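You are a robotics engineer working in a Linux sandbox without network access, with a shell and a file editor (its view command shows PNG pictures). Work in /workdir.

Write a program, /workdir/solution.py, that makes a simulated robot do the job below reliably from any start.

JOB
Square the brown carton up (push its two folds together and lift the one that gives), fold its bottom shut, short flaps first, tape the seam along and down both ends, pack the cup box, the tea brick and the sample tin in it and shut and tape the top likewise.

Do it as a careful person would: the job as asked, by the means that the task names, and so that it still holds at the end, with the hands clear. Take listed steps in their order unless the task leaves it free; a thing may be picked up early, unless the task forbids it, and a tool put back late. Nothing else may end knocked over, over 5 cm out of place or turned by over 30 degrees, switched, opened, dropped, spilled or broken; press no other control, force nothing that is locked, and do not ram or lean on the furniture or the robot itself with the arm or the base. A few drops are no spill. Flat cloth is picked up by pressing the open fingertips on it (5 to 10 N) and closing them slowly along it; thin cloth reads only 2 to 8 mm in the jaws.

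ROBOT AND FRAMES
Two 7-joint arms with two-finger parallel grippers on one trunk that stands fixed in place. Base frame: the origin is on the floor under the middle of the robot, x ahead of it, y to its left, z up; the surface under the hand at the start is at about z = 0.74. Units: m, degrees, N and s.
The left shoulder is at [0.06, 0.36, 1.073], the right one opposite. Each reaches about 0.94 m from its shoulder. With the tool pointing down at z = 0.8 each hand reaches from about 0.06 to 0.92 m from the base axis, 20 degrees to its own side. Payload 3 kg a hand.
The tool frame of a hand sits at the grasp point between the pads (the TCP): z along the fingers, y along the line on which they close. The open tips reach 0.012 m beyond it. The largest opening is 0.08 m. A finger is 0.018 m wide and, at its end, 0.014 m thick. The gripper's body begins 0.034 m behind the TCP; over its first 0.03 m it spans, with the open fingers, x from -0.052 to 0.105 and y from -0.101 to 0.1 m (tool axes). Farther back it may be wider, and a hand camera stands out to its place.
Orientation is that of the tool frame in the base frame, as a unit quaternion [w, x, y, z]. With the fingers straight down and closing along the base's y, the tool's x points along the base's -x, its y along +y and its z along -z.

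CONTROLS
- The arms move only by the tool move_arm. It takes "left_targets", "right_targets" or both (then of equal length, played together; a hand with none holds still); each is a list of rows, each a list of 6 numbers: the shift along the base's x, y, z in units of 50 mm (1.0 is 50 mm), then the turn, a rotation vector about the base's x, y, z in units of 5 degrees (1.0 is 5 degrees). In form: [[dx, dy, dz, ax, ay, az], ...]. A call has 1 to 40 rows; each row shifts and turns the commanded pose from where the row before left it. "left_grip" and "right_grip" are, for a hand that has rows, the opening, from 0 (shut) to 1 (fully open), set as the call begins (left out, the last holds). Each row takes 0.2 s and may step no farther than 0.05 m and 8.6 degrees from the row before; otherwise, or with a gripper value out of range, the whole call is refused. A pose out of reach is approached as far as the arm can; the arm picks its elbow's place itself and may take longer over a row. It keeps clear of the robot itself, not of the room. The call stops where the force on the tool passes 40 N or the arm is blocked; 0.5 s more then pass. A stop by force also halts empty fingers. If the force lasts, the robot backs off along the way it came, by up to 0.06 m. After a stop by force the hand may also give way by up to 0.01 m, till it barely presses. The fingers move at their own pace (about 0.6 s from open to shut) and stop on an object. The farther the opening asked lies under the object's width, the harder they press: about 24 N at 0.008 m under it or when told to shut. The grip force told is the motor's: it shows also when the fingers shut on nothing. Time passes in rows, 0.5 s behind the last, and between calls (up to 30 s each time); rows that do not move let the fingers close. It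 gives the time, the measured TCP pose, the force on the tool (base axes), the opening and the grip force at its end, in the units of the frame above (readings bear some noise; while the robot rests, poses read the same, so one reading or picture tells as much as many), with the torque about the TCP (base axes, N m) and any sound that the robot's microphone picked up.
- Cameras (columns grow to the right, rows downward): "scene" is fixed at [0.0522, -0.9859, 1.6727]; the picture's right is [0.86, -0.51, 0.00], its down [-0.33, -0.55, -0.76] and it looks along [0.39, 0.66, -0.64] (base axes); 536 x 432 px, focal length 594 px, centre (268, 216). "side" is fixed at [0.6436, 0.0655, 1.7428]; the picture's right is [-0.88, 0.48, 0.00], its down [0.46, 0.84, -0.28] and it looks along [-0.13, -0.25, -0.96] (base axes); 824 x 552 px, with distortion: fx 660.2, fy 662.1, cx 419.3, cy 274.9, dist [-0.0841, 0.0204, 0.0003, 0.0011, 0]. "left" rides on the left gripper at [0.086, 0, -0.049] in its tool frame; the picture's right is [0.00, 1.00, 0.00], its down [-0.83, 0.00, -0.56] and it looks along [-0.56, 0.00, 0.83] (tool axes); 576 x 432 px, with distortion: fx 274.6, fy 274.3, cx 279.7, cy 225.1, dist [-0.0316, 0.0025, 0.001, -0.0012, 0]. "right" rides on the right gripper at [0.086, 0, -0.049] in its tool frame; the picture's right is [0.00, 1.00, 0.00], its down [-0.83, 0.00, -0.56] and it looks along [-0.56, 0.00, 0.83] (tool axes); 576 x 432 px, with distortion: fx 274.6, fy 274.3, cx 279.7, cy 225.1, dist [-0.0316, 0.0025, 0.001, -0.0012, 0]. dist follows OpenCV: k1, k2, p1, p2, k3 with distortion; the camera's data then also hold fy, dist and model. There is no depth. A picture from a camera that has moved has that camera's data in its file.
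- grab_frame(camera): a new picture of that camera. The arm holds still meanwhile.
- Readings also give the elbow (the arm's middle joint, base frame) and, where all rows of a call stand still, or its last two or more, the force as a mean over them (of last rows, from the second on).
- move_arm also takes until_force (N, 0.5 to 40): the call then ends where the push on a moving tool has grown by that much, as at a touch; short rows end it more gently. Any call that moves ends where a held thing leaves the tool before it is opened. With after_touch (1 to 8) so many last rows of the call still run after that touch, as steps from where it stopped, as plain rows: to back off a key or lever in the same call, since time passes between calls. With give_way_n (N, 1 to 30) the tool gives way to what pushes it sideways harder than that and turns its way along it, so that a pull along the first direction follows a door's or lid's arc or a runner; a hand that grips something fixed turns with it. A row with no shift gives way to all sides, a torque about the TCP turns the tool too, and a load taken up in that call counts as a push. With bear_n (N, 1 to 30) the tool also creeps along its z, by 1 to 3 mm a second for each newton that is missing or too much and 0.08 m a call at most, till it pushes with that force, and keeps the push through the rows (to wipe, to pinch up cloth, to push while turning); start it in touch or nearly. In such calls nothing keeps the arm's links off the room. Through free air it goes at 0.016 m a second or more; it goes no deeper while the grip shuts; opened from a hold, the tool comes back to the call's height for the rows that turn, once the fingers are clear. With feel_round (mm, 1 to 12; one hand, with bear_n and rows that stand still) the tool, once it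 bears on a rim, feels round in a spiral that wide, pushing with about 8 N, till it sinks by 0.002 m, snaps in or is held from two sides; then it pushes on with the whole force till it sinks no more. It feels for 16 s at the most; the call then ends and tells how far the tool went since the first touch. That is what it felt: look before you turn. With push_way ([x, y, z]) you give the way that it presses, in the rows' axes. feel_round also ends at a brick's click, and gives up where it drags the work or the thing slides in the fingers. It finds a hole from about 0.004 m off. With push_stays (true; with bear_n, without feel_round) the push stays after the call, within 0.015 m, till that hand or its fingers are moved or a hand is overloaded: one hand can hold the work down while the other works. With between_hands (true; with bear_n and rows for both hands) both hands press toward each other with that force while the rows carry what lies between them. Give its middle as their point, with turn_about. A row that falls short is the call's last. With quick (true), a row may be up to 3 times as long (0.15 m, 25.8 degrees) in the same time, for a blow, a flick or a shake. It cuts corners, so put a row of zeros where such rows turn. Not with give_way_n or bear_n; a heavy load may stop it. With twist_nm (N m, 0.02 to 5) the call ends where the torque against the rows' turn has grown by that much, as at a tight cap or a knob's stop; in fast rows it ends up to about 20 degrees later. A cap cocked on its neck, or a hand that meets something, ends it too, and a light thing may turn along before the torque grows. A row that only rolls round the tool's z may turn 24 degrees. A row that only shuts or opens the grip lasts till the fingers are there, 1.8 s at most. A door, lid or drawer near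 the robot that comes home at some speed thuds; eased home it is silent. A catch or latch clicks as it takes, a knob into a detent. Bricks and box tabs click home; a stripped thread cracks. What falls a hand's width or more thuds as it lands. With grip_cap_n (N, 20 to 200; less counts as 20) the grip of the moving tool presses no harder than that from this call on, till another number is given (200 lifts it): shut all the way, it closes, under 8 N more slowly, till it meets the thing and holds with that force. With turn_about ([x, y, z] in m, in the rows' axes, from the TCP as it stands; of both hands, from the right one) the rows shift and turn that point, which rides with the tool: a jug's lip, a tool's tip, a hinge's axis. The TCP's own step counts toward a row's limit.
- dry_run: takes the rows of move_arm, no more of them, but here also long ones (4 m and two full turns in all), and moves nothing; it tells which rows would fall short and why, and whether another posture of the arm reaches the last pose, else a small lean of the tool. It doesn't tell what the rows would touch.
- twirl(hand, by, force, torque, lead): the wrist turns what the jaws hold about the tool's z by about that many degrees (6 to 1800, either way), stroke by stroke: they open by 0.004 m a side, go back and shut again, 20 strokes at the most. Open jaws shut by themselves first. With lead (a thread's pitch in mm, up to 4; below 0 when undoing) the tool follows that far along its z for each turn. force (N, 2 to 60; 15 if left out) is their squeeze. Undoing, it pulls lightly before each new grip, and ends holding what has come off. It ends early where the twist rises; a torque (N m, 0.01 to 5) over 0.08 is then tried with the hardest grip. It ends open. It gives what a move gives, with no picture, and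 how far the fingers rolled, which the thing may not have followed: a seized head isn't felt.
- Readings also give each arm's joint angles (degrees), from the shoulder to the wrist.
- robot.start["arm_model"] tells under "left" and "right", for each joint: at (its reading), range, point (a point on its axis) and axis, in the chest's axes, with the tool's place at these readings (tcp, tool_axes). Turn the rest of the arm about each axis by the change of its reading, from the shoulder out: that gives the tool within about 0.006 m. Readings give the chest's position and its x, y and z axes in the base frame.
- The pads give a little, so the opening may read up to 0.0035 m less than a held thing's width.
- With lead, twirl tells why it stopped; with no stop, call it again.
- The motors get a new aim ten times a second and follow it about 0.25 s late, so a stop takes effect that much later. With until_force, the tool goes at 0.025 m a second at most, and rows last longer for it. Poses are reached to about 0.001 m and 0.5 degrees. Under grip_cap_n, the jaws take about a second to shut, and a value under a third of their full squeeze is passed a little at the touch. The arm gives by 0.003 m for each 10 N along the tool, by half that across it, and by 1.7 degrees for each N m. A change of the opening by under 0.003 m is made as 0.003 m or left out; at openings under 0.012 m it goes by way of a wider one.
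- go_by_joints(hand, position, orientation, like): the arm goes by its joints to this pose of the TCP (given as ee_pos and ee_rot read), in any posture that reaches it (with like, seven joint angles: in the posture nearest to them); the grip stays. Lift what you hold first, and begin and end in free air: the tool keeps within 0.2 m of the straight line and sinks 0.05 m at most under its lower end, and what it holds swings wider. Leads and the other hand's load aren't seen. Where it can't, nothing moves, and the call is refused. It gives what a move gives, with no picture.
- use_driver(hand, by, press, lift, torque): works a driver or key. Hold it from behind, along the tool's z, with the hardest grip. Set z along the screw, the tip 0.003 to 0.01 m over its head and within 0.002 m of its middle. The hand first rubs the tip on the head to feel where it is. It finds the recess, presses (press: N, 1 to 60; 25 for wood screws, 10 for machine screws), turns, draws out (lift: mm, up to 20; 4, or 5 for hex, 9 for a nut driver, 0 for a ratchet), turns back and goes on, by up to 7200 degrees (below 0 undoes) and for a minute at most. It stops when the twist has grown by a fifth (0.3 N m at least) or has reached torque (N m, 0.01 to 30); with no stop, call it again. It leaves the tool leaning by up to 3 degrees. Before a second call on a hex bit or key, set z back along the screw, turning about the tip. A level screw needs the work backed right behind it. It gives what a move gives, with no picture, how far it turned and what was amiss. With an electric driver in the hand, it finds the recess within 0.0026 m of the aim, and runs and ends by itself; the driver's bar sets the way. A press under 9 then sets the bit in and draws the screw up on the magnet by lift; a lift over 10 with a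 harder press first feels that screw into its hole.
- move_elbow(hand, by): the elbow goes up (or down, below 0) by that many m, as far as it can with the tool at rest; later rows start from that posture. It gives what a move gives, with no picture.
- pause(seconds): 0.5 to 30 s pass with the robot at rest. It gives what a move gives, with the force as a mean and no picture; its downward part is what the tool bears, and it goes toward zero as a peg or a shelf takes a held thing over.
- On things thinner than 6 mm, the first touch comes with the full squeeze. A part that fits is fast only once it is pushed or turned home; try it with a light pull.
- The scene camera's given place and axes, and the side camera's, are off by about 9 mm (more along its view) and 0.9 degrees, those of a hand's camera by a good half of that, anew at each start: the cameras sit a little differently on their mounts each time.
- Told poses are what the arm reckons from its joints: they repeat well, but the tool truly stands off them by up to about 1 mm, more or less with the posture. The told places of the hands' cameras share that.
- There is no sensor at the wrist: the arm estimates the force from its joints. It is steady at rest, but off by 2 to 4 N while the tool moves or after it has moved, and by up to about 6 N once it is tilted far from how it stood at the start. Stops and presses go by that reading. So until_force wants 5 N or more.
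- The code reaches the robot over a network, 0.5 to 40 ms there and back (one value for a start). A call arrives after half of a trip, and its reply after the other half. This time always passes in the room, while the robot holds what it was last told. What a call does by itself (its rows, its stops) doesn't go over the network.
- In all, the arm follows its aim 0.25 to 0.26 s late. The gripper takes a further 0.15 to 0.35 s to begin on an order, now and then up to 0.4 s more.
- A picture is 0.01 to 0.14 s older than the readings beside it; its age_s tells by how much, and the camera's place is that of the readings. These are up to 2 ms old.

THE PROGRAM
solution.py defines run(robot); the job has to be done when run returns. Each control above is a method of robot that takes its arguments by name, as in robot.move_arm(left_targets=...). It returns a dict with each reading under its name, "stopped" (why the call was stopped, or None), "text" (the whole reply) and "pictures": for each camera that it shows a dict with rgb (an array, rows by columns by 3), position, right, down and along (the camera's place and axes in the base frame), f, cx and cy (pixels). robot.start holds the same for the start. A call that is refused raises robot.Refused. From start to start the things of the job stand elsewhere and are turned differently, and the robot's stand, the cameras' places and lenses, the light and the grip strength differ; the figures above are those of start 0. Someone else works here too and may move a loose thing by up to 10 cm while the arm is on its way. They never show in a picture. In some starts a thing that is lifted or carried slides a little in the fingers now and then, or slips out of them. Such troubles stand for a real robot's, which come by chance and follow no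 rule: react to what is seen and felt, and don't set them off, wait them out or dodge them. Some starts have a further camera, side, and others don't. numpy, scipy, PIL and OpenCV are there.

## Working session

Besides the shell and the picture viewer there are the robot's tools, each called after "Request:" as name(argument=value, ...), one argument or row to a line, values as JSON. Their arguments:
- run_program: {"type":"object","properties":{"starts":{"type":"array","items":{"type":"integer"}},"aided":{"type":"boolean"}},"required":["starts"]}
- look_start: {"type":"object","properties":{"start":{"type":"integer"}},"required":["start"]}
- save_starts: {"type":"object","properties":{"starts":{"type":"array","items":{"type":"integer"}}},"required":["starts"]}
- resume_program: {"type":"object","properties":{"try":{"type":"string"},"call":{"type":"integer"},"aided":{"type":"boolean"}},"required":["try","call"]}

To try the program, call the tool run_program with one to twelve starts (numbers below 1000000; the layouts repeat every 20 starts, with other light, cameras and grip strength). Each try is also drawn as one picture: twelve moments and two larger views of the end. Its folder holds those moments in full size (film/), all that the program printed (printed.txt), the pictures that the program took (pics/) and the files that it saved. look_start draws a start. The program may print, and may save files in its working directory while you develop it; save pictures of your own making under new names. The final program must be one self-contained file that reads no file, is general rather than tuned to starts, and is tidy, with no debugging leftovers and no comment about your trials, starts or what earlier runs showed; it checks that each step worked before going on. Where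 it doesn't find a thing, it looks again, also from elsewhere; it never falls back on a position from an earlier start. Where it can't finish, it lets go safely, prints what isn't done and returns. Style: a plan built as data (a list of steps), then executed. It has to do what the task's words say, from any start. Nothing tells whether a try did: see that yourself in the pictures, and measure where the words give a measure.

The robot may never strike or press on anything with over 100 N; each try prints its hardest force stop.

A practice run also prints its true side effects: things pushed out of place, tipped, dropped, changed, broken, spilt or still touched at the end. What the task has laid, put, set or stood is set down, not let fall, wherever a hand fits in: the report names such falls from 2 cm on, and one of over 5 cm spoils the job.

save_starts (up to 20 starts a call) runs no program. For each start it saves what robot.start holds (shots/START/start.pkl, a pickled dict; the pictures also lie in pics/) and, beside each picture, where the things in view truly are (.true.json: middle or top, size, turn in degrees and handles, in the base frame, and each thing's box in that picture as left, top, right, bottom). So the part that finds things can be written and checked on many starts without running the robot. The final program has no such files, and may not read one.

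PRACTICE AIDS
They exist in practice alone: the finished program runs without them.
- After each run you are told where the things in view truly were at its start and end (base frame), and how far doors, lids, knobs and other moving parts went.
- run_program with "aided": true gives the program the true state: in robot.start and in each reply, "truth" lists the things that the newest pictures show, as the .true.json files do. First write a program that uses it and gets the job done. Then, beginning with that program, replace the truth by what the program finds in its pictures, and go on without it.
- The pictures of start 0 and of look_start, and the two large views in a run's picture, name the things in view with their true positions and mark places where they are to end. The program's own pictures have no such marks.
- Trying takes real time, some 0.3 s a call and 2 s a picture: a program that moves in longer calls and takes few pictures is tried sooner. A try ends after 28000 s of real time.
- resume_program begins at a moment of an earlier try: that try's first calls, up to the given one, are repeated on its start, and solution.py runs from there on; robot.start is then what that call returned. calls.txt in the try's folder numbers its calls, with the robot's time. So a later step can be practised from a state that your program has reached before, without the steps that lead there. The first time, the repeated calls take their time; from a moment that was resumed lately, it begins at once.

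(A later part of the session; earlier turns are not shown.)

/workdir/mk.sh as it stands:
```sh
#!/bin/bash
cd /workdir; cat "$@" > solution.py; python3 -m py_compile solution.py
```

```bash
cd /workdir && cat src/a_geom.py src/b_arms.py
```

```text
"""Erects, packs and tapes a carton with two arms.

The job is a list of steps (PLAN, at the end of the file). Each step looks at what it is about to
touch, acts, and looks again to see that it worked. Lengths are in m, angles in degrees, forces in N.
"""
import itertools
from contextlib import suppress
from dataclasses import dataclass, field, replace
from functools import partial

import cv2
import numpy as np
from scipy import ndimage, optimize
from scipy.spatial.transform import Rotation

# ------------------------------------------------------------------------------------ geometry

X, Y, Z = np.eye(3)
HANDS = ('left', 'right')
SIDE = {'left': 1, 'right': -1}
TABLE = 0.74


def vec(*values):
    return np.array(values, float)


def sin(degrees):
    return np.sin(np.radians(degrees))


def cos(degrees):
    return np.cos(np.radians(degrees))


def unit(v):
    return np.asarray(v, float) / np.linalg.norm(v)


def heading(yaw):
    return vec(cos(yaw), sin(yaw), 0)


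def yaw_of(v):
    return float(np.degrees(np.arctan2(v[1], v[0])))


def wrap(angle, period=360):
    return (angle + period / 2) % period - period / 2


def turn(axis, degrees):
    return Rotation.from_rotvec(unit(axis) * np.radians(degrees)).as_matrix()


def at_height(p, z):
    return vec(p[0], p[1], z)


def tool(fingers, camera):
    """Orientation of a hand whose fingers point along `fingers`, with its camera toward `camera`."""
    z = unit(fingers)
    x = unit(camera - z * (camera @ z))
    return np.column_stack([x, np.cross(z, x), z])


def leaning(outward, lean):
    """Orientation of a hand that leans from the vertical toward `outward`, camera on that side."""
    return tool(-(outward * sin(lean) + Z * cos(lean)), outward)


class Failed(Exception):
    """A step could not be done."""


# ---------------------------------------------------------------------------------------- arms


class Slipped(Failed):
    """What a hand held has left it."""

    def __init__(self, name):
        super().__init__(f'the {name} slipped out of the fingers')
        self.name = name


def shoulder(hand):
    return vec(0.06, 0.36 * SIDE[hand], 1.073)


def bearing(hand, place):
    return yaw_of(place - shoulder(hand))


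def wrist_roll(hand, place, rot):
    """About what the last joint reads with a downward hand in this pose. Its range is 164 to either side of -45."""
    return wrap(SIDE[hand] * (yaw_of(-rot[:, 0]) - bearing(hand, place)) + 45) - 45


class Arms:
    """Moves the hands through poses (place, rotation matrix) and keeps the latest readings."""

    def __init__(self, robot):
        self.robot = robot
        self.reply = robot.start
        self.aim = {hand: self.pose(hand) for hand in HANDS}
        self.load = None            # (hand, name, width) of the thing that is being carried

    def pose(self, hand):
        w, *xyz = self.reply[hand + '_ee_rot']
        return vec(*self.reply[hand + '_ee_pos']), Rotation.from_quat([*xyz, w]).as_matrix()

    def force(self, hand):
        return vec(*self.reply[hand + '_wrist_force'])

    def opening(self, hand):
        return self.reply[hand + '_grip_width']

    def unwound(self, paths):
        """The paths, with a stop put first where a downward hand has to turn the way round that its wrist allows."""
        stops, widest = {}, 0
        for hand, path in paths.items():
            places, rots = zip(self.aim[hand], path[0])
            rolls = [SIDE[hand] * wrist_roll(hand, place, rot) + bearing(hand, place) for place, rot in zip(places, rots)]
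            stops[hand] = np.mean(places, axis=0), leaning(-heading(np.mean(rolls)), 0)
            widest = max(widest, np.ptp(rolls) * all(rot[2, 2] < -0.5 for rot in rots))
        return {hand: [stops[hand], *path] for hand, path in paths.items()} if widest > 150 else paths

    def rows(self, paths, step, swing):
        """The rows for move_arm that lead each hand through its poses, in step with the other."""
        rows = {hand: [] for hand in paths}
        for poses in zip(*paths.values()):
            legs = {}
            for hand, (place, rot) in zip(paths, poses):
                last_place, last_rot = self.aim[hand]
                legs[hand] = place - last_place, Rotation.from_matrix(rot @ last_rot.T).as_rotvec(degrees=True)
                self.aim[hand] = place, rot
            count = max(max(np.linalg.norm(shift) / step, np.linalg.norm(spin) / swing) for shift, spin in legs.values())
            count = max(1, int(np.ceil(count - 1e-6)))
            for hand, (shift, spin) in legs.items():
                rows[hand] += [(np.r_[shift / 0.05, spin / 5] / count).tolist()] * count
        return rows

    def move(self, paths, grip=None, step=0.04, swing=7.5, slack=0.008, **options):
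        """Moves along `paths` ({hand: poses}). Tells whether the move ended at a touch that was asked for."""
        rows = self.rows(self.unwound(paths), step, swing)
        if grip is not None:
            options.update({hand + '_grip': float(np.clip(grip / 0.08, 0, 1)) for hand in paths})
        for first in range(0, max(map(len, rows.values())), 40):
            targets = {hand + '_targets': part[first:first + 40] for hand, part in rows.items()}
            self.reply = self.robot.move_arm(**targets, **options)
            if self.reply['stopped']:
                break
        stopped = self.reply['stopped'] or ''
        astray = []
        for hand in paths:
            (place, rot), (aim_place, aim_rot) = self.pose(hand), self.aim[hand]
            off = np.linalg.norm(place - aim_place) + 0.1 * Rotation.from_matrix(rot @ aim_rot.T).magnitude()
            if stopped or 'bear_n' in options:
                self.aim[hand] = place, rot
            elif off > slack + np.linalg.norm(self.force(hand)) / 1500 and np.abs(rows[hand]).max() > 1e-6:
                self.aim[hand] = place, rot
                astray.append(hand)
        if self.load and ('left the' in stopped or self.opening(self.load[0]) < self.load[2] / 2):
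            (_, name, _), self.load = self.load, None
            raise Slipped(name)
        if astray or (stopped and 'until_force' not in options):
            raise Failed(stopped or f'the {astray[0]} hand fell short of its aim')
        return bool(stopped)

    def persist(self, paths, **options):
        """Moves to one pose for each hand, and goes on when the card's jolt against a hand has stopped it."""
        for _ in range(2):
            with suppress(Failed):
                return self.move(paths, **options)
        return self.move(paths, **options)

    def feel_to(self, hand, place, rot, trouble):
        """Lowers the hand slowly to a pose that should be free, and gives up at a touch."""
        if self.go(hand, place, rot, step=0.005, until_force=12):
            raise Failed(trouble)

    def both(self, pose_of, waypoints, **options):
        """Moves both hands; pose_of(side, *waypoint) is a hand's pose, with side 1 left and -1 right."""
        return self.move({hand: [pose_of(SIDE[hand], *point) for point in waypoints] for hand in HANDS}, **options)

    def go(self, hand, place, rot=None, **options):
        return self.move({hand: [(place, self.aim[hand][1] if rot is None else rot)]}, **options)

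    def shift(self, hand, offset, **options):
        return self.go(hand, self.aim[hand][0] + offset, **options)

    def grip(self, hand, opening, force=200):
        self.move({hand: [self.aim[hand]] * 3}, grip=opening, grip_cap_n=force)

    def grasp(self, hand, name, width):
        self.grip(hand, 0)
        self.wait(0.5)
        if abs(self.opening(hand) - width) > 0.002 + width / 10:
            raise Failed(f'the {name} is not in the fingers')
        self.load = hand, name, width

    def let_go(self, gap=0.012):
        (hand, _, width), self.load = self.load, None
        self.grip(hand, width + gap)

    def wait(self, seconds):
        self.reply = self.robot.pause(seconds=seconds)

    def relax(self, hand):
        """Brings the elbow back upright, if it has wandered, with the hand staying where it is."""
        joints = self.reply[hand + '_joint angles']
        if np.linalg.norm(self.pose(hand)[0] - self.aim[hand][0]) > 0.0025:
            self.aim[hand] = self.pose(hand)
        if abs(joints[2]) < 15 and abs(joints[4]) < 45:
            return
        place, rot = self.aim[hand]
        x, y, z, w = Rotation.from_matrix(rot).as_quat().tolist()
        upright = [-SIDE[hand] * bearing(hand, place), 5, 0, 105, 0, 65, wrist_roll(hand, place, rot)]
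        try:
            self.reply = self.robot.go_by_joints(hand=hand, position=place.tolist(), orientation=[w, x, y, z], like=upright)
        except self.robot.Refused:
            return
        self.aim[hand] = self.pose(hand)
```

```bash
cd /workdir && ./mk.sh src/*.py && wc -l solution.py && grep -n "hook\|pickle\|open(" solution.py; cp solution.py cand_098.py
```

```text
1757 solution.py
```

Request:
run_program(
  starts=[110,111,112,113,114,115,116,117,118,119],
)

```text
start 110: the program ran to its end; ended at 906 s after 418 calls; force stops 0; side effects: cup box was let fall 3 cm into its place; sample tin was let fall 4 cm into its place; picture: runs/098_start110/film.png
truly, at the start (base frame, m): brown carton middle [0.517, -0.262, 0.742], turned -91.0 degrees; cup box middle [0.328, 0.006, 0.762], turned -3.0 degrees; brown carton inside top [0.468, -0.261, 0.813], turned -91.0 degrees; tea brick middle [0.51, 0.041, 0.753], turned -78.0 degrees; sample tin middle [0.609, -0.065, 0.762], turned 31.0 degrees; small caddy middle [0.473, 0.215, 0.765], turned 90.0 degrees; brown carton back wall middle [0.515, -0.402, 0.751], turned to 178.0 degrees (shut 90.0, open 0.0); brown carton back bottom flap middle [0.424, -0.401, 0.751], turned to 0.0 degrees (shut 90.0, open 0.0); celadon strainer middle [0.555, 0.245, 0.752], turned 90.0 degrees; red tape gun middle [0.52, -0.601, 0.769], turned 5.0 degrees; brown carton back top flap middle [0.607, -0.403, 0.751], turned to 0.0 degrees (shut 90.0, open 0.0); leaflet middle [0.804, 0.18, 0.873], turned -90.0 degrees; caddy stopper middle [0.473, 0.29, 0.751], turned 90.0 degrees; bamboo scoop middle [0.623, 0.29, 0.747], turned -90.0 degrees; celadon cup middle [0.395, 0.27, 0.755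], turned 90.0 degrees; celadon pitcher middle [0.555, 0.34, 0.766], turned -90.0 degrees
truly, at the end (base frame, m): brown carton middle [0.453, 0.03, 0.797], turned 27.0 degrees; cup box middle [0.518, -0.019, 0.769], turned 26.0 degrees; brown carton inside top [0.485, -0.034, 0.748], turned 27.0 degrees; tea brick middle [0.482, -0.035, 0.801], turned -63.0 degrees; sample tin middle [0.433, -0.063, 0.769], turned -47.0 degrees; brown carton left top flap middle [0.429, -0.061, 0.849], turned to 90.0 degrees (shut 90.0, open 0.0); brown carton right top flap middle [0.548, -0.004, 0.849], turned to 90.0 degrees (shut 90.0, open 0.0); brown carton back top flap middle [0.507, -0.063, 0.853], turned to 90.3 degrees (shut 90.0, open 0.0); brown carton front top flap middle [0.469, -0.002, 0.853], turned to 90.3 degrees (shut 90.0, open 0.0); brown carton left wall middle [0.397, -0.079, 0.797], turned to 87.4 degrees (shut 90.0, open 0.0); brown carton right wall middle [0.579, 0.014, 0.797], turned to 87.4 degrees (shut 90.0, open 0.0); brown carton back wall middle [0.523, -0.095, 0.797], turned to 92.6 degrees (shut 90.0, open 0.0); small caddy middle [0.473, 0.215, 0.765], turned 90.0 degrees; celadon strainer middle [0.555, 0.245, 0.752], turned 90.0 degrees; leaflet middle [0.804, 0.18, 0.873], turned -90.0 degrees; brown carton left bottom flap middle [0.429, -0.061, 0.745], turned to 89.7 degrees (shut 90.0, open 0.0)
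truly, parts that move: brown carton back wall turns from 90 (shut) to 0 (open) degrees: 178 at the start, 45 to 178 on the way, 92.6 at the end; brown carton back bottom flap turns from 90 (shut) to 0 (open) degrees: 0 at the start, -0.1 to 90.4 on the way, 90 at the end; brown carton back top flap turns from 90 (shut) to 0 (open) degrees: 0 at the start, -98.7 to 90.4 on the way, 90.3 at the end; brown carton left bottom flap turns from 90 (shut) to 0 (open) degrees: 0 at the start, 0 to 150 on the way, 89.7 at the end; brown carton front bottom flap turns from 90 (shut) to 0 (open) degrees: 0 at the start, 0 to 90.4 on the way, 90 at the end; brown carton left wall turns from 90 (shut) to 0 (open) degrees: 2 at the start, 2 to 135 on the way, 87.4 at the end; brown carton left top flap turns from 90 (shut) to 0 (open) degrees: 0 at the start, -4.9 to 143.5 on the way, 90 at the end; brown carton front top flap turns from 90 (shut) to 0 (open) degrees: 0 at the start, -96.2 to 90.3 on the way, 90.3 at the end
pack the tea brick: the tea brick is not where it was seen
All steps are done.

start 111: the program ran to its end; ended at 737 s after 355 calls; force stops 0; side effects: cup box was let fall 3 cm into its place; sample tin was let fall 4 cm into its place; picture: runs/098_start111/film.png
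truly, at the start (base frame, m): brown carton middle [0.501, -0.207, 0.742], turned -127.0 degrees; cup box middle [0.354, 0.072, 0.762], turned 87.0 degrees; brown carton inside top [0.461, -0.177, 0.813], turned -127.0 degrees; tea brick middle [0.503, -0.024, 0.753], turned 109.0 degrees; sample tin middle [0.626, -0.018, 0.762], turned 88.0 degrees; small caddy middle [0.473, 0.215, 0.765], turned 90.0 degrees; celadon strainer middle [0.555, 0.245, 0.752], turned 90.0 degrees; brown carton back wall middle [0.417, -0.318, 0.751], turned to 178.0 degrees (shut 90.0, open 0.0); bamboo scoop middle [0.623, 0.29, 0.747], turned -90.0 degrees; caddy stopper middle [0.473, 0.29, 0.751], turned 90.0 degrees; leaflet middle [0.804, 0.18, 0.873], turned -90.0 degrees; celadon pitcher middle [0.555, 0.34, 0.766], turned -90.0 degrees; brown carton back top flap middle [0.489, -0.373, 0.751], turned to 0.0 degrees (shut 90.0, open 0.0); brown carton back bottom flap middle [0.344, -0.263, 0.751], turned to 0.0 degrees (shut 90.0, open 0.0); celadon cup middle [0.395, 0.27, 0.755], turned 90.0 degrees; clay lid rest middle [0.32, 0.225, 0.753], turned 90.0 degrees
truly, at the end (base frame, m): brown carton middle [0.5, -0.095, 0.797], turned -153.0 degrees; cup box middle [0.493, -0.022, 0.769], turned -153.0 degrees; brown carton inside top [0.468, -0.031, 0.748], turned -153.0 degrees; tea brick middle [0.46, -0.039, 0.801], turned -63.0 degrees; sample tin middle [0.413, -0.061, 0.769], turned 11.0 degrees; brown carton left top flap middle [0.525, -0.004, 0.849], turned to 90.0 degrees (shut 90.0, open 0.0); brown carton right top flap middle [0.406, -0.061, 0.849], turned to 90.0 degrees (shut 90.0, open 0.0); brown carton back top flap middle [0.446, -0.002, 0.853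], turned to 90.3 degrees (shut 90.0, open 0.0); brown carton front top flap middle [0.484, -0.064, 0.853], turned to 90.3 degrees (shut 90.0, open 0.0); brown carton left wall middle [0.556, 0.014, 0.797], turned to 87.7 degrees (shut 90.0, open 0.0); brown carton right wall middle [0.374, -0.079, 0.797], turned to 87.7 degrees (shut 90.0, open 0.0); brown carton back wall middle [0.43, 0.03, 0.797], turned to 92.3 degrees (shut 90.0, open 0.0); small caddy middle [0.473, 0.215, 0.765], turned 90.0 degrees; celadon strainer middle [0.555, 0.245, 0.752], turned 90.0 degrees; brown carton left bottom flap middle [0.525, -0.004, 0.745], turned to 89.7 degrees (shut 90.0, open 0.0); caddy stopper middle [0.473, 0.29, 0.751], turned 90.0 degrees
truly, parts that move: brown carton back wall turns from 90 (shut) to 0 (open) degrees: 178 at the start, 45 to 178 on the way, 92.3 at the end; brown carton back top flap turns from 90 (shut) to 0 (open) degrees: 0 at the start, -97.4 to 90.3 on the way, 90.3 at the end; brown carton back bottom flap turns from 90 (shut) to 0 (open) degrees: 0 at the start, -0.6 to 90.3 on the way, 90 at the end; brown carton front bottom flap turns from 90 (shut) to 0 (open) degrees: 0 at the start, 0 to 90.3 on the way, 90 at the end; brown carton left bottom flap turns from 90 (shut) to 0 (open) degrees: 0 at the start, 0 to 149.2 on the way, 89.7 at the end; brown carton left wall turns from 90 (shut) to 0 (open) degrees: 2 at the start, 2 to 135 on the way, 87.7 at the end; brown carton left top flap turns from 90 (shut) to 0 (open) degrees: 0 at the start, -1.2 to 143.8 on the way, 90 at the end; brown carton front top flap turns from 90 (shut) to 0 (open) degrees: 0 at the start, -97.5 to 90.3 on the way, 90.3 at the end
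All steps are done.

start 112: the program ran to its end; ended at 776 s after 373 calls; force stops 2, the hardest at 40 N; side effects: cup box was let fall 3 cm into its place; sample tin was let fall 4 cm into its place; picture: runs/098_start112/film.png
truly, at the start (base frame, m): brown carton middle [0.48, -0.124, 0.742], turned 12.0 degrees; cup box middle [0.399, 0.124, 0.762], turned 77.0 degrees; brown carton inside top [0.49, -0.172, 0.813], turned 12.0 degrees; tea brick middle [0.494, 0.164, 0.753], turned -94.0 degrees; sample tin middle [0.687, 0.106, 0.762], turned -46.0 degrees; brown carton left bottom flap middle [0.468, -0.216, 0.748], turned to 0.0 degrees (shut 90.0, open 0.0); red tape gun middle [0.536, -0.42, 0.769], turned 24.0 degrees; brown carton front bottom flap middle [0.499, -0.213, 0.742], turned to 0.0 degrees (shut 90.0, open 0.0); brown carton back top flap middle [0.598, -0.006, 0.751], turned to 0.0 degrees (shut 90.0, open 0.0); brown carton left wall middle [0.45, -0.13, 0.748], turned to 2.0 degrees (shut 90.0, open 0.0); brown carton front top flap middle [0.461, -0.035, 0.742], turned to 0.0 degrees (shut 90.0, open 0.0); brown carton left top flap middle [0.432, -0.045, 0.748], turned to 0.0 degrees (shut 90.0, open 0.0); brown carton back bottom flap middle [0.635, -0.184, 0.751], turned to 0.0 degrees (shut 90.0, open 0.0); small caddy middle [0.523, 0.365, 0.765], turned 90.0 degrees; brown carton back wall middle [0.616, -0.095, 0.751], turned to 178.0 degrees (shut 90.0, open 0.0); celadon strainer middle [0.605, 0.395, 0.752], turned 90.0 degrees
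truly, at the end (base frame, m): brown carton middle [0.525, -0.096, 0.797], turned -153.0 degrees; cup box middle [0.516, -0.02, 0.769], turned -153.0 degrees; brown carton inside top [0.492, -0.032, 0.748], turned -153.0 degrees; tea brick middle [0.48, -0.036, 0.801], turned -62.0 degrees; sample tin middle [0.434, -0.062, 0.769], turned -79.0 degrees; brown carton left top flap middle [0.549, -0.004, 0.849], turned to 90.0 degrees (shut 90.0, open 0.0); brown carton right top flap middle [0.43, -0.063, 0.849], turned to 90.0 degrees (shut 90.0, open 0.0); brown carton back top flap middle [0.47, -0.003, 0.853], turned to 90.3 degrees (shut 90.0, open 0.0); brown carton front top flap middle [0.508, -0.064, 0.853], turned to 90.3 degrees (shut 90.0, open 0.0); brown carton left wall middle [0.58, 0.013, 0.797], turned to 87.5 degrees (shut 90.0, open 0.0); brown carton right wall middle [0.399, -0.08, 0.797], turned to 87.5 degrees (shut 90.0, open 0.0); brown carton back wall middle [0.454, 0.029, 0.797], turned to 92.5 degrees (shut 90.0, open 0.0); brown carton left bottom flap middle [0.549, -0.004, 0.745], turned to 89.7 degrees (shut 90.0, open 0.0); brown carton back bottom flap middle [0.47, -0.003, 0.742], turned to 90.0 degrees (shut 90.0, open 0.0); brown carton front bottom flap middle [0.508, -0.064, 0.742], turned to 90.0 degrees (shut 90.0, open 0.0); small caddy middle [0.523, 0.365, 0.765], turned 90.0 degrees
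truly, parts that move: brown carton left bottom flap turns from 90 (shut) to 0 (open) degrees: 0 at the start, 0 to 150.3 on the way, 89.7 at the end; brown carton front bottom flap turns from 90 (shut) to 0 (open) degrees: 0 at the start, -0.2 to 90.4 on the way, 90 at the end; brown carton back top flap turns from 90 (shut) to 0 (open) degrees: 0 at the start, -100.7 to 90.3 on the way, 90.3 at the end; brown carton left wall turns from 90 (shut) to 0 (open) degrees: 2 at the start, 2 to 135 on the way, 87.5 at the end; brown carton front top flap turns from 90 (shut) to 0 (open) degrees: 0 at the start, -97.4 to 90.3 on the way, 90.3 at the end; brown carton left top flap turns from 90 (shut) to 0 (open) degrees: 0 at the start, -1.5 to 143.9 on the way, 90 at the end; brown carton back bottom flap turns from 90 (shut) to 0 (open) degrees: 0 at the start, -1.1 to 90.4 on the way, 90 at the end; brown carton back wall turns from 90 (shut) to 0 (open) degrees: 178 at the start, 45 to 178 on the way, 92.5 at the end
open its top wide: stopped in row 11 (right hand): the force on the tool passed its limit at 40 N (the readings are from after the stop); the commanded pose is now the measured one
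All steps are done.

start 113: the program ran to its end; ended at 953 s after 499 calls; force stops 0; side effects: cup box was let fall 4 cm into its place; sample tin was let fall 4 cm into its place; picture: runs/098_start113/film.png
truly, at the start (base frame, m): brown carton middle [0.484, -0.242, 0.742], turned -135.0 degrees; cup box middle [0.355, 0.09, 0.762], turned 20.0 degrees; brown carton inside top [0.449, -0.207, 0.813], turned -135.0 degrees; tea brick middle [0.525, -0.01, 0.753], turned 78.0 degrees; sample tin middle [0.53, 0.101, 0.762], turned 121.0 degrees; brown carton left top flap middle [0.567, -0.283, 0.748], turned to 0.0 degrees (shut 90.0, open 0.0); brown carton front top flap middle [0.549, -0.307, 0.742], turned to 0.0 degrees (shut 90.0, open 0.0); brown carton left wall middle [0.505, -0.221, 0.748], turned to 2.0 degrees (shut 90.0, open 0.0); brown carton back top flap middle [0.45, -0.406, 0.751], turned to 0.0 degrees (shut 90.0, open 0.0); brown carton back wall middle [0.385, -0.341, 0.751], turned to 178.0 degrees (shut 90.0, open 0.0); brown carton right top flap middle [0.426, -0.424, 0.744], turned to -0.0 degrees (shut 90.0, open 0.0); brown carton left bottom flap middle [0.444, -0.159, 0.748], turned to 0.0 degrees (shut 90.0, open 0.0); brown carton right wall middle [0.364, -0.363, 0.744], turned to 2.0 degrees (shut 90.0, open 0.0); brown carton front bottom flap middle [0.419, -0.178, 0.742], turned to 0.0 degrees (shut 90.0, open 0.0); brown carton back bottom flap middle [0.321, -0.277, 0.751], turned to 0.0 degrees (shut 90.0, open 0.0); brown carton right bottom flap middle [0.302, -0.301, 0.744], turned to -0.0 degrees (shut 90.0, open 0.0)
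truly, at the end (base frame, m): brown carton middle [0.524, -0.131, 0.797], turned -153.0 degrees; cup box middle [0.511, -0.058, 0.769], turned -152.0 degrees; brown carton inside top [0.492, -0.067, 0.748], turned -153.0 degrees; tea brick middle [0.486, -0.067, 0.802], turned 117.0 degrees; sample tin middle [0.446, -0.103, 0.769], turned 28.0 degrees; brown carton left top flap middle [0.549, -0.039, 0.849], turned to 90.0 degrees (shut 90.0, open 0.0); brown carton right top flap middle [0.43, -0.096, 0.849], turned to 90.0 degrees (shut 90.0, open 0.0); brown carton back top flap middle [0.471, -0.037, 0.853], turned to 90.3 degrees (shut 90.0, open 0.0); brown carton front top flap middle [0.508, -0.099, 0.853], turned to 90.3 degrees (shut 90.0, open 0.0); brown carton left wall middle [0.58, -0.022, 0.797], turned to 87.7 degrees (shut 90.0, open 0.0); brown carton right wall middle [0.398, -0.113, 0.797], turned to 87.7 degrees (shut 90.0, open 0.0); brown carton back wall middle [0.455, -0.005, 0.797], turned to 92.3 degrees (shut 90.0, open 0.0); small caddy middle [0.473, 0.215, 0.765], turned 90.0 degrees; celadon strainer middle [0.555, 0.245, 0.752], turned 90.0 degrees; leaflet middle [0.804, 0.18, 0.873], turned -90.0 degrees; brown carton left bottom flap middle [0.549, -0.039, 0.745], turned to 89.7 degrees (shut 90.0, open 0.0)
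truly, parts that move: brown carton left top flap turns from 90 (shut) to 0 (open) degrees: 0 at the start, -1.5 to 144.2 on the way, 90 at the end; brown carton front top flap turns from 90 (shut) to 0 (open) degrees: 0 at the start, -98.3 to 90.4 on the way, 90.3 at the end; brown carton left wall turns from 90 (shut) to 0 (open) degrees: 2 at the start, 2 to 135 on the way, 87.7 at the end; brown carton back top flap turns from 90 (shut) to 0 (open) degrees: 0 at the start, -96.5 to 90.3 on the way, 90.3 at the end; brown carton back wall turns from 90 (shut) to 0 (open) degrees: 178 at the start, 45 to 178 on the way, 92.3 at the end; brown carton right top flap turns from 90 (shut) to 0 (open) degrees: -0 at the start, -4.3 to 143.2 on the way, 90 at the end; brown carton left bottom flap turns from 90 (shut) to 0 (open) degrees: 0 at the start, 0 to 149.9 on the way, 89.7 at the end; brown carton right wall turns from 90 (shut) to 0 (open) degrees: 2 at the start, 2 to 135 on the way, 87.7 at the end
tape the bottom: the tape gun slipped out of the fingers
pack the cup box: the cup box lies too close to the box
pack the cup box: the cup box lies too close to the box
pack the tea brick: the tea brick slipped out of the fingers
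pack the tea brick: the left hand fell short of its aim
All steps are done.

start 114: the program ran to its end; ended at 701 s after 340 calls; force stops 0; side effects: cup box was let fall 3 cm into its place; sample tin was let fall 4 cm into its place; picture: runs/098_start114/film.png
truly, at the start (base frame, m): brown carton middle [0.601, -0.07, 0.742], turned -146.0 degrees; cup box middle [0.435, 0.171, 0.762], turned -105.0 degrees; brown carton inside top [0.573, -0.029, 0.813], turned -146.0 degrees; tea brick middle [0.55, 0.176, 0.753], turned -93.0 degrees; sample tin middle [0.643, 0.28, 0.762], turned 3.0 degrees; small caddy middle [0.573, 0.365, 0.765], turned 90.0 degrees; clay lid rest middle [0.42, 0.375, 0.753], turned 90.0 degrees; brown carton back wall middle [0.485, -0.148, 0.751], turned to 178.0 degrees (shut 90.0, open 0.0); celadon cup middle [0.495, 0.42, 0.755], turned 90.0 degrees; celadon strainer middle [0.655, 0.395, 0.752], turned 90.0 degrees; brown carton right wall middle [0.46, -0.165, 0.744], turned to 2.0 degrees (shut 90.0, open 0.0); brown carton back bottom flap middle [0.434, -0.072, 0.751], turned to 0.0 degrees (shut 90.0, open 0.0); caddy stopper middle [0.573, 0.44, 0.751], turned 90.0 degrees; brown carton back top flap middle [0.536, -0.224, 0.751], turned to 0.0 degrees (shut 90.0, open 0.0); brown carton right bottom flap middle [0.411, -0.092, 0.744], turned to -0.0 degrees (shut 90.0, open 0.0); brown carton right top flap middle [0.508, -0.237, 0.744], turned to -0.0 degrees (shut 90.0, open 0.0)
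truly, at the end (base frame, m): brown carton middle [0.524, -0.095, 0.797], turned -153.0 degrees; cup box middle [0.518, -0.022, 0.769], turned 27.0 degrees; brown carton inside top [0.492, -0.031, 0.748], turned -153.0 degrees; tea brick middle [0.484, -0.036, 0.801], turned -62.0 degrees; sample tin middle [0.435, -0.061, 0.769], turned -15.0 degrees; brown carton right top flap middle [0.431, -0.061, 0.849], turned to 90.0 degrees (shut 90.0, open 0.0); brown carton left top flap middle [0.55, -0.003, 0.849], turned to 90.0 degrees (shut 90.0, open 0.0); brown carton back top flap middle [0.472, -0.001, 0.853], turned to 90.3 degrees (shut 90.0, open 0.0); brown carton front top flap middle [0.508, -0.063, 0.853], turned to 90.3 degrees (shut 90.0, open 0.0); brown carton right wall middle [0.399, -0.078, 0.797], turned to 88.3 degrees (shut 90.0, open 0.0); brown carton left wall middle [0.581, 0.014, 0.797], turned to 88.3 degrees (shut 90.0, open 0.0); brown carton back wall middle [0.456, 0.031, 0.797], turned to 91.7 degrees (shut 90.0, open 0.0); brown carton left bottom flap middle [0.55, -0.003, 0.745], turned to 89.7 degrees (shut 90.0, open 0.0); brown carton back bottom flap middle [0.472, -0.001, 0.742], turned to 90.0 degrees (shut 90.0, open 0.0); brown carton front bottom flap middle [0.508, -0.063, 0.742], turned to 90.0 degrees (shut 90.0, open 0.0); small caddy middle [0.573, 0.365, 0.765], turned 90.0 degrees
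truly, parts that move: brown carton back wall turns from 90 (shut) to 0 (open) degrees: 178 at the start, 45 to 178 on the way, 91.7 at the end; brown carton right wall turns from 90 (shut) to 0 (open) degrees: 2 at the start, 2 to 135 on the way, 88.3 at the end; brown carton back bottom flap turns from 90 (shut) to 0 (open) degrees: 0 at the start, -0.2 to 90.4 on the way, 90 at the end; brown carton back top flap turns from 90 (shut) to 0 (open) degrees: 0 at the start, -97.6 to 90.3 on the way, 90.3 at the end; brown carton right bottom flap turns from 90 (shut) to 0 (open) degrees: -0 at the start, -0 to 150.1 on the way, 89.7 at the end; brown carton right top flap turns from 90 (shut) to 0 (open) degrees: -0 at the start, -3.5 to 143.3 on the way, 90 at the end; brown carton left bottom flap turns from 90 (shut) to 0 (open) degrees: 0 at the start, 0 to 149.4 on the way, 89.7 at the end; brown carton front bottom flap turns from 90 (shut) to 0 (open) degrees: 0 at the start, -0.1 to 90.4 on the way, 90 at the end
All steps are done.

start 115: the program ran to its end; ended at 730 s after 366 calls; force stops 0; side effects: cup box was let fall 4 cm into its place; sample tin was let fall 3 cm into its place; picture: runs/098_start115/film.png
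truly, at the start (base frame, m): brown carton middle [0.5, 0.001, 0.742], turned -93.0 degrees; cup box middle [0.567, 0.316, 0.762], turned -6.0 degrees; brown carton inside top [0.451, 0.004, 0.813], turned -93.0 degrees; tea brick middle [0.655, 0.188, 0.753], turned 141.0 degrees; sample tin middle [0.442, 0.283, 0.762], turned 162.0 degrees; leaflet middle [0.858, -0.058, 0.873], turned -89.0 degrees; brown carton back top flap middle [0.584, -0.144, 0.751], turned to 0.0 degrees (shut 90.0, open 0.0); small caddy middle [0.523, 0.415, 0.765], turned 90.0 degrees; brown carton right top flap middle [0.578, -0.173, 0.744], turned to -0.0 degrees (shut 90.0, open 0.0); clay lid rest middle [0.37, 0.425, 0.753], turned 90.0 degrees; celadon cup middle [0.445, 0.47, 0.755], turned 90.0 degrees; brown carton front top flap middle [0.592, -0.004, 0.742], turned to 0.0 degrees (shut 90.0, open 0.0); brown carton left top flap middle [0.589, 0.026, 0.748], turned to 0.0 degrees (shut 90.0, open 0.0); brown carton back wall middle [0.492, -0.138, 0.751], turned to 178.0 degrees (shut 90.0, open 0.0); caddy stopper middle [0.523, 0.49, 0.751], turned 90.0 degrees; brown carton right wall middle [0.491, -0.169, 0.744], turned to 2.0 degrees (shut 90.0, open 0.0)
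truly, at the end (base frame, m): brown carton middle [0.523, -0.097, 0.797], turned -153.0 degrees; cup box middle [0.518, -0.023, 0.769], turned 27.0 degrees; brown carton inside top [0.491, -0.033, 0.748], turned -153.0 degrees; tea brick middle [0.484, -0.038, 0.801], turned -64.0 degrees; sample tin middle [0.436, -0.059, 0.769], turned 80.0 degrees; brown carton left top flap middle [0.548, -0.005, 0.849], turned to 90.0 degrees (shut 90.0, open 0.0); brown carton right top flap middle [0.429, -0.063, 0.849], turned to 90.0 degrees (shut 90.0, open 0.0); brown carton back top flap middle [0.469, -0.003, 0.853], turned to 90.3 degrees (shut 90.0, open 0.0); brown carton front top flap middle [0.507, -0.065, 0.853], turned to 90.3 degrees (shut 90.0, open 0.0); brown carton left wall middle [0.579, 0.012, 0.797], turned to 87.6 degrees (shut 90.0, open 0.0); brown carton right wall middle [0.397, -0.08, 0.797], turned to 87.6 degrees (shut 90.0, open 0.0); brown carton back wall middle [0.453, 0.029, 0.797], turned to 92.4 degrees (shut 90.0, open 0.0); brown carton left bottom flap middle [0.548, -0.005, 0.745], turned to 89.7 degrees (shut 90.0, open 0.0); brown carton back bottom flap middle [0.469, -0.003, 0.742], turned to 90.0 degrees (shut 90.0, open 0.0); brown carton front bottom flap middle [0.507, -0.065, 0.742], turned to 90.0 degrees (shut 90.0, open 0.0); red tape gun middle [0.575, -0.358, 0.769], turned 0.0 degrees
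truly, parts that move: brown carton back top flap turns from 90 (shut) to 0 (open) degrees: 0 at the start, -97.4 to 90.3 on the way, 90.3 at the end; brown carton right top flap turns from 90 (shut) to 0 (open) degrees: -0 at the start, -5.8 to 143.6 on the way, 90 at the end; brown carton front top flap turns from 90 (shut) to 0 (open) degrees: 0 at the start, -96.9 to 90.3 on the way, 90.3 at the end; brown carton left top flap turns from 90 (shut) to 0 (open) degrees: 0 at the start, -1.1 to 143.9 on the way, 90 at the end; brown carton back wall turns from 90 (shut) to 0 (open) degrees: 178 at the start, 45 to 178 on the way, 92.4 at the end; brown carton right wall turns from 90 (shut) to 0 (open) degrees: 2 at the start, 2 to 135 on the way, 87.6 at the end; brown carton back bottom flap turns from 90 (shut) to 0 (open) degrees: 0 at the start, -0.4 to 90.4 on the way, 90 at the end; brown carton right bottom flap turns from 90 (shut) to 0 (open) degrees: -0 at the start, -0 to 149.7 on the way, 89.7 at the end
pack the tea brick: the tea brick slipped out of the fingers
pack the sample tin: the sample tin slipped out of the fingers
All steps are done.

start 116: the program ran to its end; ended at 721 s after 344 calls; force stops 0; side effects: cup box was let fall 3 cm into its place; sample tin was let fall 4 cm into its place; picture: runs/098_start116/film.png
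truly, at the start (base frame, m): brown carton middle [0.52, -0.174, 0.742], turned -98.0 degrees; cup box middle [0.353, 0.086, 0.762], turned -70.0 degrees; brown carton inside top [0.471, -0.167, 0.813], turned -98.0 degrees; tea brick middle [0.613, 0.02, 0.753], turned 73.0 degrees; sample tin middle [0.452, 0.018, 0.762], turned 172.0 degrees; brown carton back wall middle [0.501, -0.312, 0.751], turned to 178.0 degrees (shut 90.0, open 0.0); brown carton back bottom flap middle [0.411, -0.3, 0.751], turned to 0.0 degrees (shut 90.0, open 0.0); brown carton right wall middle [0.497, -0.342, 0.744], turned to 2.0 degrees (shut 90.0, open 0.0); brown carton left wall middle [0.524, -0.144, 0.748], turned to 2.0 degrees (shut 90.0, open 0.0); brown carton front bottom flap middle [0.429, -0.161, 0.742], turned to 0.0 degrees (shut 90.0, open 0.0); brown carton right bottom flap middle [0.411, -0.33, 0.744], turned to -0.0 degrees (shut 90.0, open 0.0); brown carton back top flap middle [0.592, -0.325, 0.751], turned to 0.0 degrees (shut 90.0, open 0.0); brown carton left bottom flap middle [0.437, -0.132, 0.748], turned to 0.0 degrees (shut 90.0, open 0.0); brown carton right top flap middle [0.584, -0.354, 0.744], turned to -0.0 degrees (shut 90.0, open 0.0); brown carton front top flap middle [0.611, -0.186, 0.742], turned to 0.0 degrees (shut 90.0, open 0.0); brown carton left top flap middle [0.611, -0.156, 0.748], turned to 0.0 degrees (shut 90.0, open 0.0)
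truly, at the end (base frame, m): brown carton middle [0.523, -0.096, 0.797], turned -154.0 degrees; cup box middle [0.518, -0.021, 0.769], turned 27.0 degrees; brown carton inside top [0.491, -0.032, 0.748], turned -154.0 degrees; tea brick middle [0.481, -0.037, 0.801], turned 117.0 degrees; sample tin middle [0.432, -0.064, 0.769], turned 108.0 degrees; brown carton left top flap middle [0.548, -0.005, 0.849], turned to 90.0 degrees (shut 90.0, open 0.0); brown carton right top flap middle [0.428, -0.061, 0.849], turned to 90.0 degrees (shut 90.0, open 0.0); brown carton back top flap middle [0.469, -0.002, 0.853], turned to 90.3 degrees (shut 90.0, open 0.0); brown carton front top flap middle [0.507, -0.064, 0.853], turned to 90.3 degrees (shut 90.0, open 0.0); brown carton left wall middle [0.579, 0.012, 0.797], turned to 87.6 degrees (shut 90.0, open 0.0); brown carton right wall middle [0.397, -0.079, 0.797], turned to 87.6 degrees (shut 90.0, open 0.0); brown carton back wall middle [0.454, 0.03, 0.797], turned to 92.4 degrees (shut 90.0, open 0.0); small caddy middle [0.473, 0.265, 0.765], turned 90.0 degrees; celadon strainer middle [0.555, 0.295, 0.752], turned 90.0 degrees; brown carton left bottom flap middle [0.548, -0.005, 0.745], turned to 89.7 degrees (shut 90.0, open 0.0); leaflet middle [0.804, 0.23, 0.873], turned -90.0 degrees
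truly, parts that move: brown carton back wall turns from 90 (shut) to 0 (open) degrees: 178 at the start, 45 to 178 on the way, 92.4 at the end; brown carton back bottom flap turns from 90 (shut) to 0 (open) degrees: 0 at the start, 0 to 90.4 on the way, 90 at the end; brown carton right wall turns from 90 (shut) to 0 (open) degrees: 2 at the start, 2 to 135 on the way, 87.6 at the end; brown carton left wall turns from 90 (shut) to 0 (open) degrees: 2 at the start, 2 to 135 on the way, 87.6 at the end; brown carton front bottom flap turns from 90 (shut) to 0 (open) degrees: 0 at the start, -0.2 to 90.4 on the way, 90 at the end; brown carton right bottom flap turns from 90 (shut) to 0 (open) degrees: -0 at the start, -0 to 149.9 on the way, 89.7 at the end; brown carton back top flap turns from 90 (shut) to 0 (open) degrees: 0 at the start, -98.4 to 90.3 on the way, 90.3 at the end; brown carton left bottom flap turns from 90 (shut) to 0 (open) degrees: 0 at the start, 0 to 149.6 on the way, 89.7 at the end
All steps are done.

start 117: the program ran to its end; ended at 734 s after 348 calls; force stops 2, the hardest at 40 N; side effects: sample tin was let fall 2 cm into its place; picture: runs/098_start117/film.png
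truly, at the start (base frame, m): brown carton middle [0.519, -0.177, 0.742], turned -64.0 degrees; cup box middle [0.431, 0.084, 0.762], turned 130.0 degrees; brown carton inside top [0.475, -0.198, 0.813], turned -64.0 degrees; tea brick middle [0.554, 0.016, 0.753], turned -135.0 degrees; sample tin middle [0.579, 0.175, 0.762], turned 173.0 degrees; brown carton back bottom flap middle [0.499, -0.342, 0.751], turned to 0.0 degrees (shut 90.0, open 0.0); leaflet middle [0.854, 0.23, 0.873], turned -90.0 degrees; brown carton right bottom flap middle [0.516, -0.368, 0.744], turned to -0.0 degrees (shut 90.0, open 0.0); brown carton back wall middle [0.581, -0.302, 0.751], turned to 178.0 degrees (shut 90.0, open 0.0); celadon strainer middle [0.605, 0.295, 0.752], turned 90.0 degrees; small caddy middle [0.523, 0.265, 0.765], turned 90.0 degrees; brown carton right wall middle [0.594, -0.329, 0.744], turned to 2.0 degrees (shut 90.0, open 0.0); brown carton front bottom flap middle [0.437, -0.217, 0.742], turned to 0.0 degrees (shut 90.0, open 0.0); red tape gun middle [0.525, -0.506, 0.769], turned 3.0 degrees; bamboo scoop middle [0.673, 0.34, 0.747], turned -90.0 degrees; brown carton left bottom flap middle [0.427, -0.188, 0.748], turned to 0.0 degrees (shut 90.0, open 0.0)
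truly, at the end (base frame, m): brown carton middle [0.524, -0.095, 0.797], turned -153.0 degrees; cup box middle [0.516, -0.023, 0.769], turned -152.0 degrees; brown carton inside top [0.491, -0.032, 0.748], turned -153.0 degrees; tea brick middle [0.485, -0.036, 0.802], turned 117.0 degrees; sample tin middle [0.441, -0.066, 0.769], turned 157.0 degrees; brown carton left top flap middle [0.548, -0.004, 0.849], turned to 90.0 degrees (shut 90.0, open 0.0); brown carton right top flap middle [0.429, -0.062, 0.849], turned to 90.0 degrees (shut 90.0, open 0.0); brown carton back top flap middle [0.47, -0.002, 0.853], turned to 90.3 degrees (shut 90.0, open 0.0); brown carton front top flap middle [0.508, -0.064, 0.853], turned to 90.3 degrees (shut 90.0, open 0.0); brown carton left wall middle [0.579, 0.014, 0.797], turned to 87.5 degrees (shut 90.0, open 0.0); brown carton right wall middle [0.398, -0.079, 0.797], turned to 87.5 degrees (shut 90.0, open 0.0); brown carton back wall middle [0.453, 0.03, 0.797], turned to 92.5 degrees (shut 90.0, open 0.0); small caddy middle [0.523, 0.265, 0.765], turned 90.0 degrees; brown carton left bottom flap middle [0.548, -0.004, 0.745], turned to 89.7 degrees (shut 90.0, open 0.0); celadon strainer middle [0.605, 0.295, 0.752], turned 90.0 degrees; brown carton back bottom flap middle [0.47, -0.002, 0.742], turned to 90.0 degrees (shut 90.0, open 0.0)
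truly, parts that move: brown carton back bottom flap turns from 90 (shut) to 0 (open) degrees: 0 at the start, 0 to 90.4 on the way, 90 at the end; brown carton right bottom flap turns from 90 (shut) to 0 (open) degrees: -0 at the start, -0 to 149.6 on the way, 89.7 at the end; brown carton back wall turns from 90 (shut) to 0 (open) degrees: 178 at the start, 45 to 178 on the way, 92.5 at the end; brown carton right wall turns from 90 (shut) to 0 (open) degrees: 2 at the start, 2 to 135 on the way, 87.5 at the end; brown carton front bottom flap turns from 90 (shut) to 0 (open) degrees: 0 at the start, 0 to 90.4 on the way, 90 at the end; brown carton left bottom flap turns from 90 (shut) to 0 (open) degrees: 0 at the start, 0 to 149.1 on the way, 89.7 at the end; brown carton left wall turns from 90 (shut) to 0 (open) degrees: 2 at the start, 2 to 135 on the way, 87.5 at the end; brown carton back top flap turns from 90 (shut) to 0 (open) degrees: 0 at the start, -99.9 to 90.3 on the way, 90.3 at the end
open its top wide: stopped in row 8 (left hand): the force on the tool passed its limit at 40 N (the readings are from after the stop); the commanded pose is now the measured one
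All steps are done.

start 118: the program ran to its end; ended at 703 s after 334 calls; force stops 0; side effects: sample tin was let fall 4 cm into its place; picture: runs/098_start118/film.png
truly, at the start (base frame, m): brown carton middle [0.468, -0.164, 0.742], turned -106.0 degrees; cup box middle [0.339, 0.02, 0.762], turned -39.0 degrees; brown carton inside top [0.42, -0.151, 0.813], turned -106.0 degrees; tea brick middle [0.48, 0.138, 0.753], turned 42.0 degrees; sample tin middle [0.621, 0.141, 0.762], turned 28.0 degrees; leaflet middle [0.728, -0.226, 0.873], turned -96.0 degrees; brown carton back top flap middle [0.518, -0.324, 0.751], turned to 0.0 degrees (shut 90.0, open 0.0); brown carton front top flap middle [0.556, -0.189, 0.742], turned to 0.0 degrees (shut 90.0, open 0.0); brown carton left top flap middle [0.56, -0.159, 0.748], turned to 0.0 degrees (shut 90.0, open 0.0); brown carton back wall middle [0.43, -0.299, 0.751], turned to 178.0 degrees (shut 90.0, open 0.0); small caddy middle [0.473, 0.265, 0.765], turned 90.0 degrees; brown carton left wall middle [0.476, -0.135, 0.748], turned to 2.0 degrees (shut 90.0, open 0.0); celadon strainer middle [0.555, 0.295, 0.752], turned 90.0 degrees; leaflet middle [0.804, 0.23, 0.873], turned -90.0 degrees; red tape gun middle [0.492, -0.546, 0.769], turned 6.0 degrees; brown carton back bottom flap middle [0.342, -0.274, 0.751], turned to 0.0 degrees (shut 90.0, open 0.0)
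truly, at the end (base frame, m): brown carton middle [0.476, -0.096, 0.797], turned -153.0 degrees; cup box middle [0.471, -0.021, 0.769], turned 27.0 degrees; brown carton inside top [0.444, -0.032, 0.748], turned -153.0 degrees; tea brick middle [0.437, -0.036, 0.801], turned 118.0 degrees; sample tin middle [0.392, -0.062, 0.769], turned -33.0 degrees; brown carton right top flap middle [0.382, -0.062, 0.849], turned to 90.0 degrees (shut 90.0, open 0.0); brown carton left top flap middle [0.501, -0.004, 0.849], turned to 90.0 degrees (shut 90.0, open 0.0); brown carton front top flap middle [0.46, -0.064, 0.853], turned to 90.3 degrees (shut 90.0, open 0.0); brown carton back top flap middle [0.423, -0.002, 0.853], turned to 90.3 degrees (shut 90.0, open 0.0); brown carton right wall middle [0.351, -0.079, 0.797], turned to 87.6 degrees (shut 90.0, open 0.0); brown carton left wall middle [0.532, 0.013, 0.797], turned to 87.6 degrees (shut 90.0, open 0.0); brown carton back wall middle [0.407, 0.03, 0.797], turned to 92.4 degrees (shut 90.0, open 0.0); small caddy middle [0.473, 0.265, 0.765], turned 90.0 degrees; celadon strainer middle [0.555, 0.295, 0.752], turned 90.0 degrees; brown carton left bottom flap middle [0.501, -0.004, 0.745], turned to 89.7 degrees (shut 90.0, open 0.0); brown carton back bottom flap middle [0.423, -0.002, 0.742], turned to 90.0 degrees (shut 90.0, open 0.0)
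truly, parts that move: brown carton back top flap turns from 90 (shut) to 0 (open) degrees: 0 at the start, -97.3 to 90.3 on the way, 90.3 at the end; brown carton front top flap turns from 90 (shut) to 0 (open) degrees: 0 at the start, -98.3 to 90.3 on the way, 90.3 at the end; brown carton left top flap turns from 90 (shut) to 0 (open) degrees: 0 at the start, -1.5 to 144.1 on the way, 90 at the end; brown carton back wall turns from 90 (shut) to 0 (open) degrees: 178 at the start, 45 to 178 on the way, 92.4 at the end; brown carton left wall turns from 90 (shut) to 0 (open) degrees: 2 at the start, 2 to 135 on the way, 87.6 at the end; brown carton back bottom flap turns from 90 (shut) to 0 (open) degrees: 0 at the start, -0.2 to 90.4 on the way, 90 at the end; brown carton front bottom flap turns from 90 (shut) to 0 (open) degrees: 0 at the start, -0.1 to 90.3 on the way, 90 at the end; brown carton left bottom flap turns from 90 (shut) to 0 (open) degrees: 0 at the start, 0 to 149.4 on the way, 89.7 at the end
All steps are done.

start 119: the program ran to its end; ended at 727 s after 344 calls; force stops 0; side effects: cup box was let fall 4 cm into its place; sample tin was let fall 4 cm into its place; picture: runs/098_start119/film.png
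truly, at the start (base frame, m): brown carton middle [0.523, -0.062, 0.742], turned -117.0 degrees; cup box middle [0.414, 0.185, 0.762], turned 170.0 degrees; brown carton inside top [0.478, -0.039, 0.813], turned -117.0 degrees; tea brick middle [0.332, 0.087, 0.753], turned -7.0 degrees; sample tin middle [0.326, -0.005, 0.762], turned -34.0 degrees; brown carton back top flap middle [0.541, -0.228, 0.751], turned to 0.0 degrees (shut 90.0, open 0.0); leaflet middle [0.773, -0.254, 0.873], turned -88.0 degrees; brown carton right top flap middle [0.524, -0.253, 0.744], turned to -0.0 degrees (shut 90.0, open 0.0); brown carton back wall middle [0.459, -0.186, 0.751], turned to 178.0 degrees (shut 90.0, open 0.0); brown carton right wall middle [0.445, -0.213, 0.744], turned to 2.0 degrees (shut 90.0, open 0.0); brown carton front top flap middle [0.604, -0.103, 0.742], turned to 0.0 degrees (shut 90.0, open 0.0); red tape gun middle [0.458, -0.409, 0.769], turned -5.0 degrees; brown carton left top flap middle [0.614, -0.074, 0.748], turned to 0.0 degrees (shut 90.0, open 0.0); small caddy middle [0.473, 0.365, 0.765], turned 90.0 degrees; brown carton left wall middle [0.536, -0.035, 0.748], turned to 2.0 degrees (shut 90.0, open 0.0); brown carton back bottom flap middle [0.378, -0.145, 0.751], turned to 0.0 degrees (shut 90.0, open 0.0)
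truly, at the end (base frame, m): brown carton middle [0.512, -0.096, 0.797], turned -153.0 degrees; cup box middle [0.506, -0.019, 0.769], turned -153.0 degrees; brown carton inside top [0.48, -0.032, 0.748], turned -153.0 degrees; tea brick middle [0.471, -0.038, 0.801], turned 117.0 degrees; sample tin middle [0.421, -0.064, 0.769], turned -66.0 degrees; brown carton right top flap middle [0.418, -0.062, 0.849], turned to 90.0 degrees (shut 90.0, open 0.0); brown carton left top flap middle [0.537, -0.004, 0.849], turned to 90.0 degrees (shut 90.0, open 0.0); brown carton front top flap middle [0.496, -0.064, 0.853], turned to 90.3 degrees (shut 90.0, open 0.0); brown carton back top flap middle [0.459, -0.002, 0.853], turned to 90.3 degrees (shut 90.0, open 0.0); brown carton right wall middle [0.387, -0.079, 0.797], turned to 87.9 degrees (shut 90.0, open 0.0); brown carton left wall middle [0.568, 0.013, 0.797], turned to 87.9 degrees (shut 90.0, open 0.0); brown carton back wall middle [0.443, 0.03, 0.797], turned to 92.1 degrees (shut 90.0, open 0.0); brown carton left bottom flap middle [0.537, -0.004, 0.745], turned to 89.7 degrees (shut 90.0, open 0.0); brown carton back bottom flap middle [0.459, -0.002, 0.742], turned to 90.0 degrees (shut 90.0, open 0.0); brown carton front bottom flap middle [0.496, -0.064, 0.742], turned to 90.0 degrees (shut 90.0, open 0.0); red tape gun middle [0.46, -0.408, 0.769], turned -4.0 degrees
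truly, parts that move: brown carton back top flap turns from 90 (shut) to 0 (open) degrees: 0 at the start, -98.1 to 90.3 on the way, 90.3 at the end; brown carton right top flap turns from 90 (shut) to 0 (open) degrees: -0 at the start, -4.3 to 142.7 on the way, 90 at the end; brown carton back wall turns from 90 (shut) to 0 (open) degrees: 178 at the start, 45 to 178 on the way, 92.1 at the end; brown carton right wall turns from 90 (shut) to 0 (open) degrees: 2 at the start, 2 to 135 on the way, 87.9 at the end; brown carton front top flap turns from 90 (shut) to 0 (open) degrees: 0 at the start, -97.5 to 90.3 on the way, 90.3 at the end; brown carton left top flap turns from 90 (shut) to 0 (open) degrees: 0 at the start, -1.6 to 144.2 on the way, 90 at the end; brown carton left wall turns from 90 (shut) to 0 (open) degrees: 2 at the start, 2 to 135 on the way, 87.9 at the end; brown carton back bottom flap turns from 90 (shut) to 0 (open) degrees: 0 at the start, -0.4 to 90.3 on the way, 90 at the end
All steps are done.
```

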